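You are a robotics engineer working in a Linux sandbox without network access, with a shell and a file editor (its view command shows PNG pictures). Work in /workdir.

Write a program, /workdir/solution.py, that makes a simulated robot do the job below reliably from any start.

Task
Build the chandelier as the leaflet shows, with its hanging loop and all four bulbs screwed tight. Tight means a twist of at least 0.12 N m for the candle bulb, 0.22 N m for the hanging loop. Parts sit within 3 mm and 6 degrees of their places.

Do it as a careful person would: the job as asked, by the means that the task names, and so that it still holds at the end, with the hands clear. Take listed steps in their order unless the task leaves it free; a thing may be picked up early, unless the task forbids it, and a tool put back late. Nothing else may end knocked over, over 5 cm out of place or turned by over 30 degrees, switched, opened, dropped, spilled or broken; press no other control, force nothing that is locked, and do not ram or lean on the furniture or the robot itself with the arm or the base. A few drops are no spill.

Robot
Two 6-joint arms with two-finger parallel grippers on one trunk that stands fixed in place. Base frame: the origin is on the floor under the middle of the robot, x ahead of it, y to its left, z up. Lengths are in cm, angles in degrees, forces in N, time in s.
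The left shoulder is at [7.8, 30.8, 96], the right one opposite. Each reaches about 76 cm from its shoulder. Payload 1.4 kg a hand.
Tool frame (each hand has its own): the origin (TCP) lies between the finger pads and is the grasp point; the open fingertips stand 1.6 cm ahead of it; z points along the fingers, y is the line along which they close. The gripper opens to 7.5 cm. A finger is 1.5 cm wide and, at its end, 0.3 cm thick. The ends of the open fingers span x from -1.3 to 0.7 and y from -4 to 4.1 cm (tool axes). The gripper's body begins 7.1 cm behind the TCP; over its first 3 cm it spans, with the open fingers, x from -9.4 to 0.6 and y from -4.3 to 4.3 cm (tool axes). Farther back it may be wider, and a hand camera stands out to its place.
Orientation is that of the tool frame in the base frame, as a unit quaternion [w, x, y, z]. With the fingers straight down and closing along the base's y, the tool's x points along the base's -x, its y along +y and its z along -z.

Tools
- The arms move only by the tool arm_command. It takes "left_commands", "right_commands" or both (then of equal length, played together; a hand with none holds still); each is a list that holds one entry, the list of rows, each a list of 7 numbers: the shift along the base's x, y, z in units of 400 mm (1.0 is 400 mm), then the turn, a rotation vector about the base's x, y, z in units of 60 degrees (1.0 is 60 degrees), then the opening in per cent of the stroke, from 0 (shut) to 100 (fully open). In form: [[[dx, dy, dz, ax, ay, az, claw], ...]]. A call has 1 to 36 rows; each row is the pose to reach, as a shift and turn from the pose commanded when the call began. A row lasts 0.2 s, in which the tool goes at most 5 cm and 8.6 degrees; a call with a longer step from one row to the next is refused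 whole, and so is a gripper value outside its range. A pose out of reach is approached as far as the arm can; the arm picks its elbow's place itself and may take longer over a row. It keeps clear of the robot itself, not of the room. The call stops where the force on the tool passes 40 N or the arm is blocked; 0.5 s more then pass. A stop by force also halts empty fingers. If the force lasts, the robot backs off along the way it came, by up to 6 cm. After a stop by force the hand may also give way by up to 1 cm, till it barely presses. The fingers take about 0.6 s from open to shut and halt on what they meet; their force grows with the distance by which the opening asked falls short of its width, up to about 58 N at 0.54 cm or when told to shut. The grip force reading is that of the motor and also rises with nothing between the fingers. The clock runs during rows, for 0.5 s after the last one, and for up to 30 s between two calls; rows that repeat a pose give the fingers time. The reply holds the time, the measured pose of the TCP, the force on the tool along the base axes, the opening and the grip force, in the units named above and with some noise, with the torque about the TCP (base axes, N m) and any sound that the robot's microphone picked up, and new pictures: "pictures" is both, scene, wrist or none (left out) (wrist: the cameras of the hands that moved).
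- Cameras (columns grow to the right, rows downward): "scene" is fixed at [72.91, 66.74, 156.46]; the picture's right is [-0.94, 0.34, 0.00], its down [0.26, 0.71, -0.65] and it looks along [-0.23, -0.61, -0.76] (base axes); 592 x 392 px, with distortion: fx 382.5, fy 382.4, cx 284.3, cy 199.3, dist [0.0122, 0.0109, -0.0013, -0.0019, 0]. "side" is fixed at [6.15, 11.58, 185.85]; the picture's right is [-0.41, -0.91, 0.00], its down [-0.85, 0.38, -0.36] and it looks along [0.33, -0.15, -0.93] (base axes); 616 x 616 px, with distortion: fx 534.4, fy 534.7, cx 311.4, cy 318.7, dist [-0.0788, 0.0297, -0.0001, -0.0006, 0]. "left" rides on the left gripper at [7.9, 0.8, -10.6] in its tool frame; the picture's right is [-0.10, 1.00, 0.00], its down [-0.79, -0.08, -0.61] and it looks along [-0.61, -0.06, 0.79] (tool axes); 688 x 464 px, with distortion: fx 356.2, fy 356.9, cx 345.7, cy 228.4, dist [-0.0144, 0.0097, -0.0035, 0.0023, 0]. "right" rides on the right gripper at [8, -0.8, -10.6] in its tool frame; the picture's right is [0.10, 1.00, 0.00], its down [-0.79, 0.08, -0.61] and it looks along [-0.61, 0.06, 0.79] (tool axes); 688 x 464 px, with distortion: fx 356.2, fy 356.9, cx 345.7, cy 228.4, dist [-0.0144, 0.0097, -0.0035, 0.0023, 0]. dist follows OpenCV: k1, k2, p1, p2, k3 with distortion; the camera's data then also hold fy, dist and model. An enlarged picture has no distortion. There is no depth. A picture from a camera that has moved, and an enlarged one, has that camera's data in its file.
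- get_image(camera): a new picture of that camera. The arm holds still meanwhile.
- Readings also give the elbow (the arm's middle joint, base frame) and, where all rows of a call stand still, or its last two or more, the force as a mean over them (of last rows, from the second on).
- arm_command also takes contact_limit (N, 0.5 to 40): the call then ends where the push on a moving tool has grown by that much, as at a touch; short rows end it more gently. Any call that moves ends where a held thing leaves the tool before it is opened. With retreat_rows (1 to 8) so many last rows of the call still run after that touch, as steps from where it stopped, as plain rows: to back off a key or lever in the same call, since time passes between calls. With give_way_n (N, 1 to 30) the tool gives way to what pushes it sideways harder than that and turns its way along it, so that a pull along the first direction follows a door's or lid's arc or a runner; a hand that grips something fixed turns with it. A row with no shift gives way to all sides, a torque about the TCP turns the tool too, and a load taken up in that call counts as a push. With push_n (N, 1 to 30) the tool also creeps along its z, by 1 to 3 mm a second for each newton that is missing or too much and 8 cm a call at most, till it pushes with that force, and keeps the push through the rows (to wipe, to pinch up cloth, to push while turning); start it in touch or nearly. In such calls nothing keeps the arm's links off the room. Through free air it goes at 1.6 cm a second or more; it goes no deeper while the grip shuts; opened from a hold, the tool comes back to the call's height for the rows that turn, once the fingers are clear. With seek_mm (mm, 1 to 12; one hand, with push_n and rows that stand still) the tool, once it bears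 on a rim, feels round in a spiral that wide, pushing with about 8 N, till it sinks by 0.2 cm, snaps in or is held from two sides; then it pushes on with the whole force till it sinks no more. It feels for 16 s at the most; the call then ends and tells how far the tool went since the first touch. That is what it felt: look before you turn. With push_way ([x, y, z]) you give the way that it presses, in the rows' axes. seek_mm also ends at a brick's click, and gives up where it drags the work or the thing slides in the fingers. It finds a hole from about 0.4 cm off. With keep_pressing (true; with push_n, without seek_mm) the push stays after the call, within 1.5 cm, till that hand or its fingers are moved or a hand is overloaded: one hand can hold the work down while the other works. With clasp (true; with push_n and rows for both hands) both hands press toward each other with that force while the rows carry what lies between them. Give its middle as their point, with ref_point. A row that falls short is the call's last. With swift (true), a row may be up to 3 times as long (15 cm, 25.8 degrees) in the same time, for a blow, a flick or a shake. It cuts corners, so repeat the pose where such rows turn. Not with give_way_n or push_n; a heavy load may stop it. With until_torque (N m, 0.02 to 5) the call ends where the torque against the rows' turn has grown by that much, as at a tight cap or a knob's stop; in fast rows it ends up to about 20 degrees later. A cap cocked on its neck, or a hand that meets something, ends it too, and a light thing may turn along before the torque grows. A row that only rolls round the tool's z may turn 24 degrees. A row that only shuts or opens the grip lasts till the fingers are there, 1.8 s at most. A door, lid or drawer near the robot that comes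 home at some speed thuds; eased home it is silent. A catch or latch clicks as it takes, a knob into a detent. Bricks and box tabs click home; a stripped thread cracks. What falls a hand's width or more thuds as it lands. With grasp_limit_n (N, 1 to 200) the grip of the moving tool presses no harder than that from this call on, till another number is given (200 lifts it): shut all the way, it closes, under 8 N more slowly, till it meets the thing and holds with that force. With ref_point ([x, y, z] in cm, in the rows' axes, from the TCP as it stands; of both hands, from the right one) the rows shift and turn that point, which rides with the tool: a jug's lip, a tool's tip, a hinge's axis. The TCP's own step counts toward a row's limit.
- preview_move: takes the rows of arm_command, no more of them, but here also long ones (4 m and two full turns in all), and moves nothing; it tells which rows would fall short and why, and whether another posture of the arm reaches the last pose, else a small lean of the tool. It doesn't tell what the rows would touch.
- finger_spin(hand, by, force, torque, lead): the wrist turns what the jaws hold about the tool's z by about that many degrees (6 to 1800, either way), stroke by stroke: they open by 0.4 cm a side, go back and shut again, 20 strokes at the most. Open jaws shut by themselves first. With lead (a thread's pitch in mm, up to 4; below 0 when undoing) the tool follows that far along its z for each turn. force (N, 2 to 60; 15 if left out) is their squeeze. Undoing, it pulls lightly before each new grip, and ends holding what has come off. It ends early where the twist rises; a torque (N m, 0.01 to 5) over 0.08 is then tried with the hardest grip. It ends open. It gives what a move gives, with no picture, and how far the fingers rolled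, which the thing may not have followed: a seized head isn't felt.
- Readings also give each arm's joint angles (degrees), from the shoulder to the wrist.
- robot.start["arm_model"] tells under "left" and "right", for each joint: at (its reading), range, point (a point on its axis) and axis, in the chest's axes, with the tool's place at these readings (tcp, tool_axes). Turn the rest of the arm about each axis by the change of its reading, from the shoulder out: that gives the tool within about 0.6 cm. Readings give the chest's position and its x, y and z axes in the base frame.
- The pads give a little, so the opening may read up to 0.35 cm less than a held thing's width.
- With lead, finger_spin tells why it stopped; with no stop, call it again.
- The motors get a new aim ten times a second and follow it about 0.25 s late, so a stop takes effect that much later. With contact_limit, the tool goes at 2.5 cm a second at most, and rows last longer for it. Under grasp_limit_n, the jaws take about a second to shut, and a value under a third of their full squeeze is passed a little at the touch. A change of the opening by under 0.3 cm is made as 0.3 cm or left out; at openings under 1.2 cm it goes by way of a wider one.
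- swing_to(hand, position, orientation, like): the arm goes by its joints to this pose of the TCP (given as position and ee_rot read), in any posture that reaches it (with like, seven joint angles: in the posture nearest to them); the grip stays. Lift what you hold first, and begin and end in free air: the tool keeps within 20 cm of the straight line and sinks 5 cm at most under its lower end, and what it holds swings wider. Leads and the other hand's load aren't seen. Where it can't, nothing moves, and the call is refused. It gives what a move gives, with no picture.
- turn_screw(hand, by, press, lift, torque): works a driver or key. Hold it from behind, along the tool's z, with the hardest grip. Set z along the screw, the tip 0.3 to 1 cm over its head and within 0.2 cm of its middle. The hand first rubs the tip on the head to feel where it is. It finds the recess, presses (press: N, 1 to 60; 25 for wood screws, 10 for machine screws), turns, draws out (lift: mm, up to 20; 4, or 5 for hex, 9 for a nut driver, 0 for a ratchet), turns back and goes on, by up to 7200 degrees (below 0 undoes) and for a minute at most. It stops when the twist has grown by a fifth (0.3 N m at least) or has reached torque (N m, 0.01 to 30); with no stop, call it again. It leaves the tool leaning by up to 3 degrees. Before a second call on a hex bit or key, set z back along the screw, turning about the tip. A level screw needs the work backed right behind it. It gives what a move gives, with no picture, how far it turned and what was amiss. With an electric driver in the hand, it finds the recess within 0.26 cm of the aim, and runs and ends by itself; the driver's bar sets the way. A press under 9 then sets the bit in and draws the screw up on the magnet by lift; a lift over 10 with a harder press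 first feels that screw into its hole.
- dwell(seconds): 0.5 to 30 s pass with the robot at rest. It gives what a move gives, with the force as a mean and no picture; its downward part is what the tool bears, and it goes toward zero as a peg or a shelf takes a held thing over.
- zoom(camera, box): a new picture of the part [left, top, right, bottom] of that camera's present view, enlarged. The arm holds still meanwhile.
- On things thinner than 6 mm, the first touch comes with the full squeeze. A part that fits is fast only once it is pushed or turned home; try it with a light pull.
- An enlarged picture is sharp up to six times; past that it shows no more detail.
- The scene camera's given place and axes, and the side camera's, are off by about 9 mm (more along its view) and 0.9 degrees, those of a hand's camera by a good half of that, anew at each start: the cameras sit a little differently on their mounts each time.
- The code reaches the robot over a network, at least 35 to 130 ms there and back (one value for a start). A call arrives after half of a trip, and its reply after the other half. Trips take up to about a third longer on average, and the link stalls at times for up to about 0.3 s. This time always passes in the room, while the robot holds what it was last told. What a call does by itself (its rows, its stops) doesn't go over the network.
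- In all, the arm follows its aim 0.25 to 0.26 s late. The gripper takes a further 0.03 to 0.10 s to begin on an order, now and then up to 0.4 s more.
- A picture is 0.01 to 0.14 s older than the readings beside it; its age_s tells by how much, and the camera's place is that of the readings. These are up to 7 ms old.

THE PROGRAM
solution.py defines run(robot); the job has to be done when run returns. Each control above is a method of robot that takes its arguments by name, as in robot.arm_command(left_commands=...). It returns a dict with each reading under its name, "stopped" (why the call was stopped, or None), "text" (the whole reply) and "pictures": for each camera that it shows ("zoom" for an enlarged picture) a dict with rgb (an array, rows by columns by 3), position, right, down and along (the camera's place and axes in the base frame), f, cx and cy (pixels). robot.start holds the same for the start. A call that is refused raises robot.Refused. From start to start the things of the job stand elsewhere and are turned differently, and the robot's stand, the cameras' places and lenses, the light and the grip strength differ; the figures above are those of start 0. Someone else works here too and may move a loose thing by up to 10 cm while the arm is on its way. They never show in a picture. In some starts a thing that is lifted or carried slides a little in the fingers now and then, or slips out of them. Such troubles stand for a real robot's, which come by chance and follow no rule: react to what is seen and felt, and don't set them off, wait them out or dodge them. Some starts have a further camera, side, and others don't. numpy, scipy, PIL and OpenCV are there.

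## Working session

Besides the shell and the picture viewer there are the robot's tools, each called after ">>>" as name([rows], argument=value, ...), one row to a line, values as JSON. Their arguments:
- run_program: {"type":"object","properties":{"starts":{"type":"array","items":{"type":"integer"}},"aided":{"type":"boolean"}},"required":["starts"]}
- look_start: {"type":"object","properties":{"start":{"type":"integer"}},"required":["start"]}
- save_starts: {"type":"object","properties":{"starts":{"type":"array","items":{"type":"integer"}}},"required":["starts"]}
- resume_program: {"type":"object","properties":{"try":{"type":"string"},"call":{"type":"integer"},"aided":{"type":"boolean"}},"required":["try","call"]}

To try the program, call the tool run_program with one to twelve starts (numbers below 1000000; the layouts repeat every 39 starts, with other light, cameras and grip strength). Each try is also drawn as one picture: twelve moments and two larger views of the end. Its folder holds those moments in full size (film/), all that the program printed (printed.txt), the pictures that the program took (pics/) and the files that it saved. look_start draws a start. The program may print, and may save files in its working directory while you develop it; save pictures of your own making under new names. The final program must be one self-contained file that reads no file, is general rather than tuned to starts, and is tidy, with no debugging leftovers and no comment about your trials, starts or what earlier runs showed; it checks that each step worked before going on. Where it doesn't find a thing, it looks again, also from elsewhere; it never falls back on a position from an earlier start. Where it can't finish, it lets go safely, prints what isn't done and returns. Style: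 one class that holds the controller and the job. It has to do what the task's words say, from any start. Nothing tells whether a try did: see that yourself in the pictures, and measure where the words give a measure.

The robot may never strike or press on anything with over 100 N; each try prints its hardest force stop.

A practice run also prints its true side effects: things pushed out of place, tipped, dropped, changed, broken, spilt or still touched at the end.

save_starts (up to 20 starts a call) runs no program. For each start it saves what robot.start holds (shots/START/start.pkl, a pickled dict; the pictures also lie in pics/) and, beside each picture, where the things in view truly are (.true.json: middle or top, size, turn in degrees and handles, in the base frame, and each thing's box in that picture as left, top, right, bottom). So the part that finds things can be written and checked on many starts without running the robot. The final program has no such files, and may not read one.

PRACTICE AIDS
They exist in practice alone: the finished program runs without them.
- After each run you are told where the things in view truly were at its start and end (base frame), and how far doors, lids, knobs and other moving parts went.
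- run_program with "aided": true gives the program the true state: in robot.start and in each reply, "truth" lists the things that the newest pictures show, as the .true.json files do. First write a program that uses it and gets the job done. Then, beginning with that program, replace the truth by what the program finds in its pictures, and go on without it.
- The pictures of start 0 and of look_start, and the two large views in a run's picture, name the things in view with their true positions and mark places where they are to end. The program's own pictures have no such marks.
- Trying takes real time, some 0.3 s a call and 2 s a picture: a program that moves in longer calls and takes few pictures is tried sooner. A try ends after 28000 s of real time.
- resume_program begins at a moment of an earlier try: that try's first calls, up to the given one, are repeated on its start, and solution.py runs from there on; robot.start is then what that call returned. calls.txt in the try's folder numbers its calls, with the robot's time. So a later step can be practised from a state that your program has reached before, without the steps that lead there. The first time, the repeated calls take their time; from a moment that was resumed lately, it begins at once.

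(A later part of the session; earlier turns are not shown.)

```bash
cd /workdir; cp solution.py /tmp/before.py; awk 'length>120{print FILENAME":"FNR":"$0}' src/*.py; which black ruff yapf autopep8 pyflakes 2>/dev/null; sed -n 1,40p src/a_geom.py; sed -n 1,40p src/g_room.py
```

```text
src/d_arm.py:72:    fore = np.arctan2(FOREARM[2], FOREARM[0]) - np.arctan2(up - UPPER_ARM * np.cos(lean), out - UPPER_ARM * np.sin(lean))
src/d_arm.py:74:    return np.stack([-side * slew, angles[0], wrap(angles[1]) + 90, wrap(angles[2] + 90), angles[3] + 90, angles[4]], -1)
src/d_arm.py:84:    places = [frame[..., :3, 3] for frame in (upper, fore, wrist)] + [tool[..., :3, 3] - tool[..., :3, :3] @ (HAND - 3 * Z)]
src/e_parts.py:137:    arms = [seat(ARM, None, pose(axes=turn(Z * 90 * k)) @ pose(SLOT_AT * X), HUB_TOP - TENON_FOOT, (0.0,)) for k in range(4)]
src/e_parts.py:138:    return [arms, on_stem(COVER, 4.75, (0.8, 2.6, 4.4)), on_stem(COLUMN, 7.75, (0.5, 2.2)), on_stem(COLLAR, 15.55, (0.4,)),
src/e_parts.py:181:    return union(hull(finger), hull(finger * (1, -1, 1)), hull(list(itertools.product((-9.6, 0.8), (-7, 7), (-6.3, -12)))))
src/f_map.py:219:    item.frame, item.rating, item.sightings = best_fit(views, item.shape, frames, spread, COARSE + FINE[3:6], item, play=play)
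src/f_map.py:263:    votes = wood_votes(views, np.dstack([*np.meshgrid(xs, ys, indexing="ij"), np.full((len(xs), len(ys)), TABLE)])) - 0.05
src/g_room.py:5:               (-1.4, 0.45, -2.8, 0.25, 3), (-2.8, 0.75, -3.8, 0.0, 3), (-4.5, 1.1, -5.6, -0.4, 3), (-5.8, 1.35, -8.2, -0.7, 4))
src/g_room.py:27:    centres = [some[:, :3] @ frame[:, :3, :3].transpose(0, 2, 1) + frame[:, None, :3, 3] for frame, some in zip(frames, balls)]
src/g_room.py:130:        ends = [np.array([np.interp(at, range(len(way)), angles) for angles in np.transpose(way)]) for at in (first, last)]
src/h_control.py:3:SURVEY = np.array([(9, 13, 99, 52, 51, 105), (-8, 26, 89, 74, 36, 70), (-23, 29, 73, 77, 51, 99), (-21, 29, 65, 71, 78, 109),
src/h_control.py:24:                                  opening=self.state[hand + "_opening"], item=None, held=None, gripped=None, source=None,
src/h_control.py:146:        balls = [hand_balls(now)] + ([hand_balls(opening)[:-len(BODY_BALLS)]] if abs(opening - now) > 0.5 and not arm.item else [])
src/h_control.py:160:            return (self.rooms(hand, joints, balls, obstacles) > np.minimum(needed.min(1), care * margins)).all(1) & over_table
src/h_control.py:171:            chosen.append(min(chosen[-1] + int(np.clip(min(chosen[-1] + 2, len(path) - chosen[-1]) / 2, 1, 4)), len(path) - 1))
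src/i_look.py:14:            picture = self.call("zoom", camera=hand, box=[round(v) for v in np.r_[pixel - span, pixel + span]])["pictures"]["zoom"]
src/i_look.py:80:        spots = [np.array([x, y, TABLE]) for x in xs for y in np.linspace(self.table.right + 10, self.table.left - 10, 6)]
src/i_look.py:167:                yield Record(held=held, rating=rating, worth=rating * min(share / usual, 0.9) ** 0.7 - 0.04 * (play > 1))
src/i_look.py:217:        """Look for the hub or a holder, first where it stood and then all round. Returns the view that shows it, if any."""
src/i_look.py:228:                if self.sight_base([view], base, point, [pose(shift) @ frame for shift in shifts for frame in turned]) is not None:
src/j_plan.py:55:        above = self.stand_costs(hand, tools, [place.mouth + HOVER], opening, obstacles, costs=np.where(sensible, 0, np.inf))
src/j_plan.py:88:                    total = pick + costs + 0.3 * self.arms[hand].parked + (items[row].seat.effort if items[row].seat else 0)
src/j_plan.py:100:        later = [other for other in self.others(item) if other is not self.hub and not other.seat] + self.built(site, sort)
src/j_plan.py:104:        usable = {hand: np.min([self.seat_costs(hand, place, self.seat_pose(place, site), fixed)[0] for place in places], 0)
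src/j_plan.py:114:        worth = np.where(room > 1.2, 4 * np.exp(-np.abs(room) / 2), np.inf) + np.linalg.norm(grid - middle_of(item), axis=1) / 40
src/j_plan.py:123:            there = {hand: self.pick_costs(hand, item, frames, around, 8 < picks[hand][0].min() < np.inf)[0] for hand in SIDE}
src/j_plan.py:142:                          for back, side, lift, dip in itertools.product((0, 2.5, 5, 7.5), (0, -3, 3), (0, 3, -2, -4), (0, 25))
src/j_plan.py:171:                                      high=yaws[run[0]] + 5 * (len(run) - 1), entry=yaws[run[0]] + 5 * entry[run].argmin())
src/j_plan.py:182:                frames = np.array([nudge(hub.frame, np.r_[step[:2], 0, 0, 0, angle] * share) for share in np.linspace(0, 1, 5)])
src/j_plan.py:200:        starts = {hand: self.stand_costs(hand, tools, (0, 3), 0.0, others, 1.0, 6 * (1 + axes[:, 2, 2]) + 2 * np.abs(axes[:, 2, 0]))
src/j_plan.py:205:            blocked = any(overlap(stop, other) > (-0.2 if other.kind.grips else 0.8) for stop in stops for other in others)
src/j_plan.py:222:        balls = np.vstack([(0, 0, 2, 5.2), np.c_[8 * spokes + 4 * Z, [1.5] * 4], np.c_[12.6 * spokes + 3 * Z, [2.7] * 4]])
src/j_plan.py:236:        costs = ((np.maximum(reach.min(0) - 41, 0) / 4) ** 2).sum(1) + ((np.maximum(reach[rack_hand] - 48, 0) / 5) ** 2).sum(1)
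src/j_plan.py:237:        costs += (np.maximum(24 - tubes[..., 0], 0) ** 2).sum(1) / 12 + 3 * np.exp(-np.abs(room[:, ~movable].min(1)) / 1.5)
src/j_plan.py:238:        costs += (np.minimum(room - 1.5, lane_room - 1.2)[:, movable] < 0).sum(1) + slack * (3 + np.linalg.norm(way, axis=1) / 20)
src/j_plan.py:239:        costs[(edge < 1.3 + 1.5 * slack) | (room[:, ~movable].min(1) < 0.5 + slack) | (lane_room[:, ~movable].min(1) < 0.3)] = np.inf
src/j_plan.py:250:            costs[(np.linalg.norm(way - way[index], axis=1) < 2.5) & (np.abs(wrap(np.r_[1e3, yaw] - np.r_[1e3, yaw][index], 90)) < 16) & (slack == slack[index])] = np.inf
src/k_skills.py:176:        way, lean = self.best_way(hand, mouth, ways, 3 * np.abs(ways @ outward) + attempt * self.random.uniform(0, 2, len(ways)))
src/k_skills.py:236:        """Look whether the held bulb has got cocked in its socket, and right it. Returns how far it has sunk by that."""
src/k_skills.py:253:        tools = [self.tipped(hand, frame, lean, height * max(2 * share - 1, 0) * Z) for lean, share in zip(leans, shares)]
src/l_job.py:17:        """The loose parts that lie where the chandelier is to stand or pass, or that would be out of reach beside it."""
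src/l_job.py:26:                    touches = self.ease(item, rest + then) > ease + 3.5 or np.isinf(ease) and np.isinf(self.ease(item, fixed))
src/l_job.py:45:            costs = [self.ease(item, self.others(item)) + self.setbacks * self.random.uniform(0, 4) for item, _ in blocking]
src/l_job.py:60:        """One move toward a finished step: fetch a part and fit it, or see a fitted one home. Returns whether all is done.
src/l_job.py:113:        """Get the hands empty and clear: a held part goes back to where it was, and one that has fallen is looked for."""
src/l_job.py:126:        """Repeat a move till it tells that its work is done, recovering from setbacks. Returns whether it has got there."""
src/l_job.py:150:            going = going and (all(place.done for place in step) or self.persist(functools.partial(self.mount, step), 45))
import contextlib
import functools
import itertools
from types import SimpleNamespace as Record

import cv2
import numpy as np
from scipy.optimize import linear_sum_assignment
from scipy.spatial import ConvexHull
from scipy.spatial.transform import Rotation

# ---------------------------------------------------------------- poses

X, Y, Z = np.eye(3)
DOWN = np.diag([-1.0, 1.0, -1.0])


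def turn(vector):
    """Rotation matrix of a rotation vector in degrees."""
    return cv2.Rodrigues(np.radians(np.asarray(vector, float)))[0]


def turn_of(matrix):
    """Rotation vector in degrees of a rotation matrix."""
    return np.degrees(Rotation.from_matrix(matrix[:3, :3]).as_rotvec())


def pose(place=(0, 0, 0), axes=None):
    result = np.eye(4)
    result[:3, 3] = place
    if axes is not None:
        result[:3, :3] = axes
    return result


def inverse(frame):
    return np.linalg.inv(frame)


def carry(frame, points):
# ---------------------------------------------------------------- room to move

# Balls (x, y, z, radius) that fill the links. A finger's are in rows: z, radius, first x, last x, count.
FINGER_ROWS = ((1.3, 0.2, -0.45, 0.45, 2), (0.6, 0.27, -1.15, 0.45, 3), (-0.3, 0.35, -1.85, 0.35, 3),
               (-1.4, 0.45, -2.8, 0.25, 3), (-2.8, 0.75, -3.8, 0.0, 3), (-4.5, 1.1, -5.6, -0.4, 3), (-5.8, 1.35, -8.2, -0.7, 4))
BODY_BALLS = ([(x, y, -8.3, 1.5) for x in (-8, -5.7, -3.2, -0.9) for y in (-3, -1, 1, 3)]
              + [(-4.45, 0, -11.5, 3.1), (-4.45, 0, -15.5, 3.1), (-8.3, 0, -10.2, 1.6), (8.3, 0, -12, 2.5)]
              + [(x, 0, -12.5, 0.9) for x in (1, 3, 5)])
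LINK_BALLS = (np.array([(0, 0, UPPER_ARM, 5.0)]), np.array([(x, 0, 6, 4.8) for x in (0, 6, 12, 18)], float),
              np.array([(0, 0, 0, 4.6), (3, 0, -WRIST, 3.9), (7, 0, -WRIST, 3.9)]))
PARK = np.array([-45.0, -35.0, 115.0, 75.0, 90.0, 0.0])
YAWS, TILTS = np.arange(-180, 180, 15.0), np.arange(-150, 151, 7.5)


def hand_balls(opening):
    fingers = [(x, side * (opening / 2 + radius), z, radius) for z, radius, first, last, count in FINGER_ROWS
               for x in np.linspace(first, last, count) for side in (1, -1)]
    balls = np.array(fingers + BODY_BALLS)
    balls[:, 3] += 0.04 * np.maximum(-balls[:, 2], 0)
    return balls


def arm_balls(hand, joints, errors, tool_balls):
    """Centres and radii of the balls of an arm for each row of joint readings."""
    frames = foot_error(hand, errors) @ np.array(links(hand, joints + joint_errors(hand, joints, errors, 0.0)))
    balls = (*LINK_BALLS, tool_balls)
    centres = [some[:, :3] @ frame[:, :3, :3].transpose(0, 2, 1) + frame[:, None, :3, 3] for frame, some in zip(frames, balls)]
    return np.concatenate(centres, 1), np.vstack(balls)[:, 3]


def clearances(centres, radii, obstacles):
    """For each row of balls, the room between them and each obstacle."""
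    result = np.full((len(centres), len(obstacles)), FIELD_REACH)
    points = centres.reshape(-1, 3)
    squares, sizes = (points ** 2).sum(1), np.tile(radii, len(centres))
    for k, item in enumerate(obstacles):
        middle = middle_of(item)
        near = np.flatnonzero(squares - 2 * points @ middle + middle @ middle < (item.shape.radius + sizes + 4) ** 2)
        if len(near):
            room = np.full(len(points), FIELD_REACH)
```

```bash
cd /workdir; cp -r src /tmp/src_pre; sed -n 60,90p src/d_arm.py; sed -n 122,133p src/g_room.py; cat dev/ed.py; cat dev/mock.py
```

```text
    side = SIDE[hand]
    knuckle = tool[..., :3, 3] - tool[..., :3, :3] @ HAND - foot(hand)
    slew = np.degrees(np.arctan2(knuckle[..., 1], knuckle[..., 0]))
    local = about(2, -slew) @ tool[..., :3, :3] @ DOWN
    pitch = np.arctan2(local[..., 0, 2], local[..., 2, 2])
    yaw = -np.arcsin(np.clip(local[..., 1, 2], -1, 1))
    roll = np.arctan2(local[..., 1, 0], local[..., 1, 1])
    out = np.hypot(knuckle[..., 0], knuckle[..., 1]) - 2.0 + WRIST * np.sin(pitch)
    up = knuckle[..., 2] + WRIST * np.cos(pitch)
    span = np.hypot(out, up)
    cosine = (UPPER_ARM ** 2 + span ** 2 - FOREARM @ FOREARM) / (2 * UPPER_ARM * span)
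    lean = np.arctan2(out, up) - np.arccos(np.clip(cosine, -1, 1))
    fore = np.arctan2(FOREARM[2], FOREARM[0]) - np.arctan2(up - UPPER_ARM * np.cos(lean), out - UPPER_ARM * np.sin(lean))
    angles = np.degrees([lean, fore - lean, pitch - fore, side * yaw, side * roll])
    return np.stack([-side * slew, angles[0], wrap(angles[1]) + 90, wrap(angles[2] + 90), angles[3] + 90, angles[4]], -1)


def joint_room(joints):
    return np.minimum(joints - LOWEST, HIGHEST - joints).min(-1)


def weight_torques(hand, joints):
    """The torques (N m) with which the arm's own weight loads its joints."""
    upper, fore, wrist, tool = links(hand, joints)
    places = [frame[..., :3, 3] for frame in (upper, fore, wrist)] + [tool[..., :3, 3] - tool[..., :3, :3] @ (HAND - 3 * Z)]
    out = [(place * about(2, -SIDE[hand] * joints[..., 0])[..., 0]).sum(-1) * 0.098 for place in places]
    masses = [(1.4, (out[0] + out[1]) / 2), (0.9, (out[1] + out[2]) / 2), (0.4, out[2]), (0.9, out[3])]
    torques = np.zeros(np.shape(joints))
    for k, first in enumerate((0, 1, 3)):
        torques[..., k + 1] = sum(mass * (place - out[k]) for mass, place in masses[first:])
    return torques
        grow(tree, np.clip(near + pull + stray, LOWEST + 2, HIGHEST - 2))
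        if len(tree) > known and grow(other, tree[-1][-1]):
            way = trees[0][-1] + trees[1][-1][-2::-1]
            break
    else:
        return None
    for _ in range(8 * len(way)):
        first, last = np.sort(random.uniform(-0.3, len(way) - 0.7, 2).clip(0, len(way) - 1))
        ends = [np.array([np.interp(at, range(len(way)), angles) for angles in np.transpose(way)]) for at in (first, last)]
        if np.ceil(last) - np.floor(first) > 1 and free(joint_steps(hand, *ends, 0.9)).all():
            way = way[:int(np.ceil(first))] + ends + way[int(last) + 1:]
    return way[1:]
def sub(f,a,b,n=1):
    f='/workdir/src/'+f if '/' not in f else f
    s=open(f).read();assert a in s,(f,a);open(f,'w').write(s.replace(a,b) if n==0 else s.replace(a,b,n))
def between(f,a,b,new):
    f='/workdir/src/'+f if '/' not in f else f
    s=open(f).read();i=s.index(a);j=s.index(b,i) if b else len(s);open(f,'w').write(s[:i]+new+s[j:])
"kinematic dry run of the plan: python mock.py map..."
import sys,pickle,time,os
from build import devsource
exec(devsource())
ALL={q.name:q for q in AT_START+(LEAFLET,RACK,ARM)}
class Rob:
    Refused=KeyError
    def __init__(s):
        s.start=pickle.load(open('/workdir/shots/0/start.pkl','rb'));s.st={k:v for k,v in s.start.items() if k!='pictures'};s.b=None
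        s.cmd={h:pose(s.st[h+'_position'],Rotation.from_quat(np.roll(s.st[h+'_ee_rot'],-1)).as_matrix()) for h in SIDE}
    def arm_command(s,**k):
        for h in SIDE:
            if h+'_commands' in k:
                rows=np.array(k[h+'_commands'][0]);assert len(rows)<=36
                T=[s.cmd[h]]+[nudge(s.cmd[h],r[:6]*([40]*3+[60]*3)) for r in rows]
                for a,b in zip(T,T[1:]):
                    g=gap(b,a);assert length(g[:3])<=5 and length(g[3:])<=8.6,g
                s.cmd[h]=T[-1];s.st['t']+=0.2*len(rows)+0.6
                p=s.b.wish if s.b.wish is not None else T[-1]
                s.st[h+'_position']=list(p[:3,3]);s.st[h+'_ee_rot']=list(np.roll(Rotation.from_matrix(p[:3,:3]).as_quat(),1))
                s.st[h+'_opening']=max(rows[-1,6]*.075,s.b.width)
        return dict(s.st,stopped=None,text='')
    def get_image(s,camera,box=None):
        b=s.b;arm=b.arms[camera];L=arm.lens;size=np.array([688,464]);f,c=356.,np.array([345.,228.])
        if box is not None:
            k=688/(box[2]-box[0]);f*=k;c=(c-box[:2])*k
        cam=b.read(camera)@MOUNT[camera];im=np.full((464,688,3),(200,160,110),np.uint8)
        v=Record(f=f,centre=c,size=size,frame=camera_pose(camera,b.joints(camera),arm.errors,arm.play),opening=s.st[camera+'_opening'],mount=nudge(MOUNT[camera],arm.errors[15:]));block_view(v,b.things)
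        for t in b.things:
            d=outline(v,t.shape,t.frame,t)
            for p,a in zip(d.pixels,d.across):
                p=p-a*0.9;e=np.array([-a[1],a[0]])*d.scale*0.17
                cv2.line(im,tuple(np.round((p-e)*16).astype(int)),tuple(np.round((p+e)*16).astype(int)),(60,50,40),1,cv2.LINE_AA,4)
        pic=dict(rgb=im,f=f,cx=c[0],cy=c[1],position=cam[:3,3],right=cam[:3,0],down=cam[:3,1],along=cam[:3,2])
        return dict(s.st,stopped=None,text='',pictures={camera if box is None else 'zoom':pic})
    def zoom(s,camera,box): return s.get_image(camera,box)
VISION=bool(os.environ.get('V'))
class Mock(Dev):
    wish=None;width=0;strokes=0
    def follow(s,hand,path,*a,**k):
        s.wish=links(hand,np.array(path)[-1])[3];return super().follow(hand,path,*a,**k)
    def close_on(s,plan):
        s.width=grasps_of(plan.item.kind).width-.1;super().close_on(plan)
    def grip(s,hand,*a):
        s.wish=s.read(hand);return super().grip(hand,*a)
    def look(s,*a,**k):
        s.pics+=1
        return super().look(*a,**k) if VISION else 1
    if not VISION:
        def sight_loose(s,h,i): s.pics+=1;return True
        def sight_held(s,*a): return True
        def sight_base(s,v,base,*a): return base.frame
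        def height_of(s,v,item): return item.frame[2,3]-s.seat_pose(item.seat)[2,3]
        def search(s,*a,**k): pass
    def twist(s,h):
        p=[p for st in s.steps for p in st if p.part and not p.done][0]
        return 0.45 if p.turned>(1460 if p.kind is LOOP else 1090) else 0.0
def mock(n):
    V,T,err=pickle.load(open(f'/tmp/map{n}.pkl','rb'));del V
    r=Rob();b=r.b=Mock(r);b.pics=0;b.logf=open(f'/tmp/mock{n}.txt','w');CUR[0]=b
    b.things=[thing(ALL[q],f) for q,f in T]
    full=[t for t in b.things if t.kind is FULL_RACK][0];b.forget(full);rack=thing(RACK,full.frame);b.things+=[rack]+[thing(ARM,rack.frame@p,rack) for p in RACK_PLACES]
    for t in b.things:
        if t.kind is BULB and is_upright(t.frame): t.holder=[u for u in b.things if u.kind is BLOCK][0]
    b.hub=[t for t in b.things if t.kind is HUB][0]
    x0,y0=full.frame[0,3]-7.8,full.frame[1,3]+4.95;b.table=Record(near=x0-7.5,left=y0+39,right=y0-90.5,top=TABLE)
    for h in SIDE: b.arms[h].errors=err[h]
    return b
if __name__=='__main__':
  os.chdir('/tmp')
  for n in sys.argv[1:]:
    b=mock(n);t0=time.process_time()
    try: b.build()
    except BaseException: traceback.print_exc(limit=-3)
    print(n,'calls',b.n,'t',round(b.state['t']),'pics',b.pics,'cpu',round(time.process_time()-t0),'seated',sum(bool(p.part) for st in b.steps for p in st))
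```

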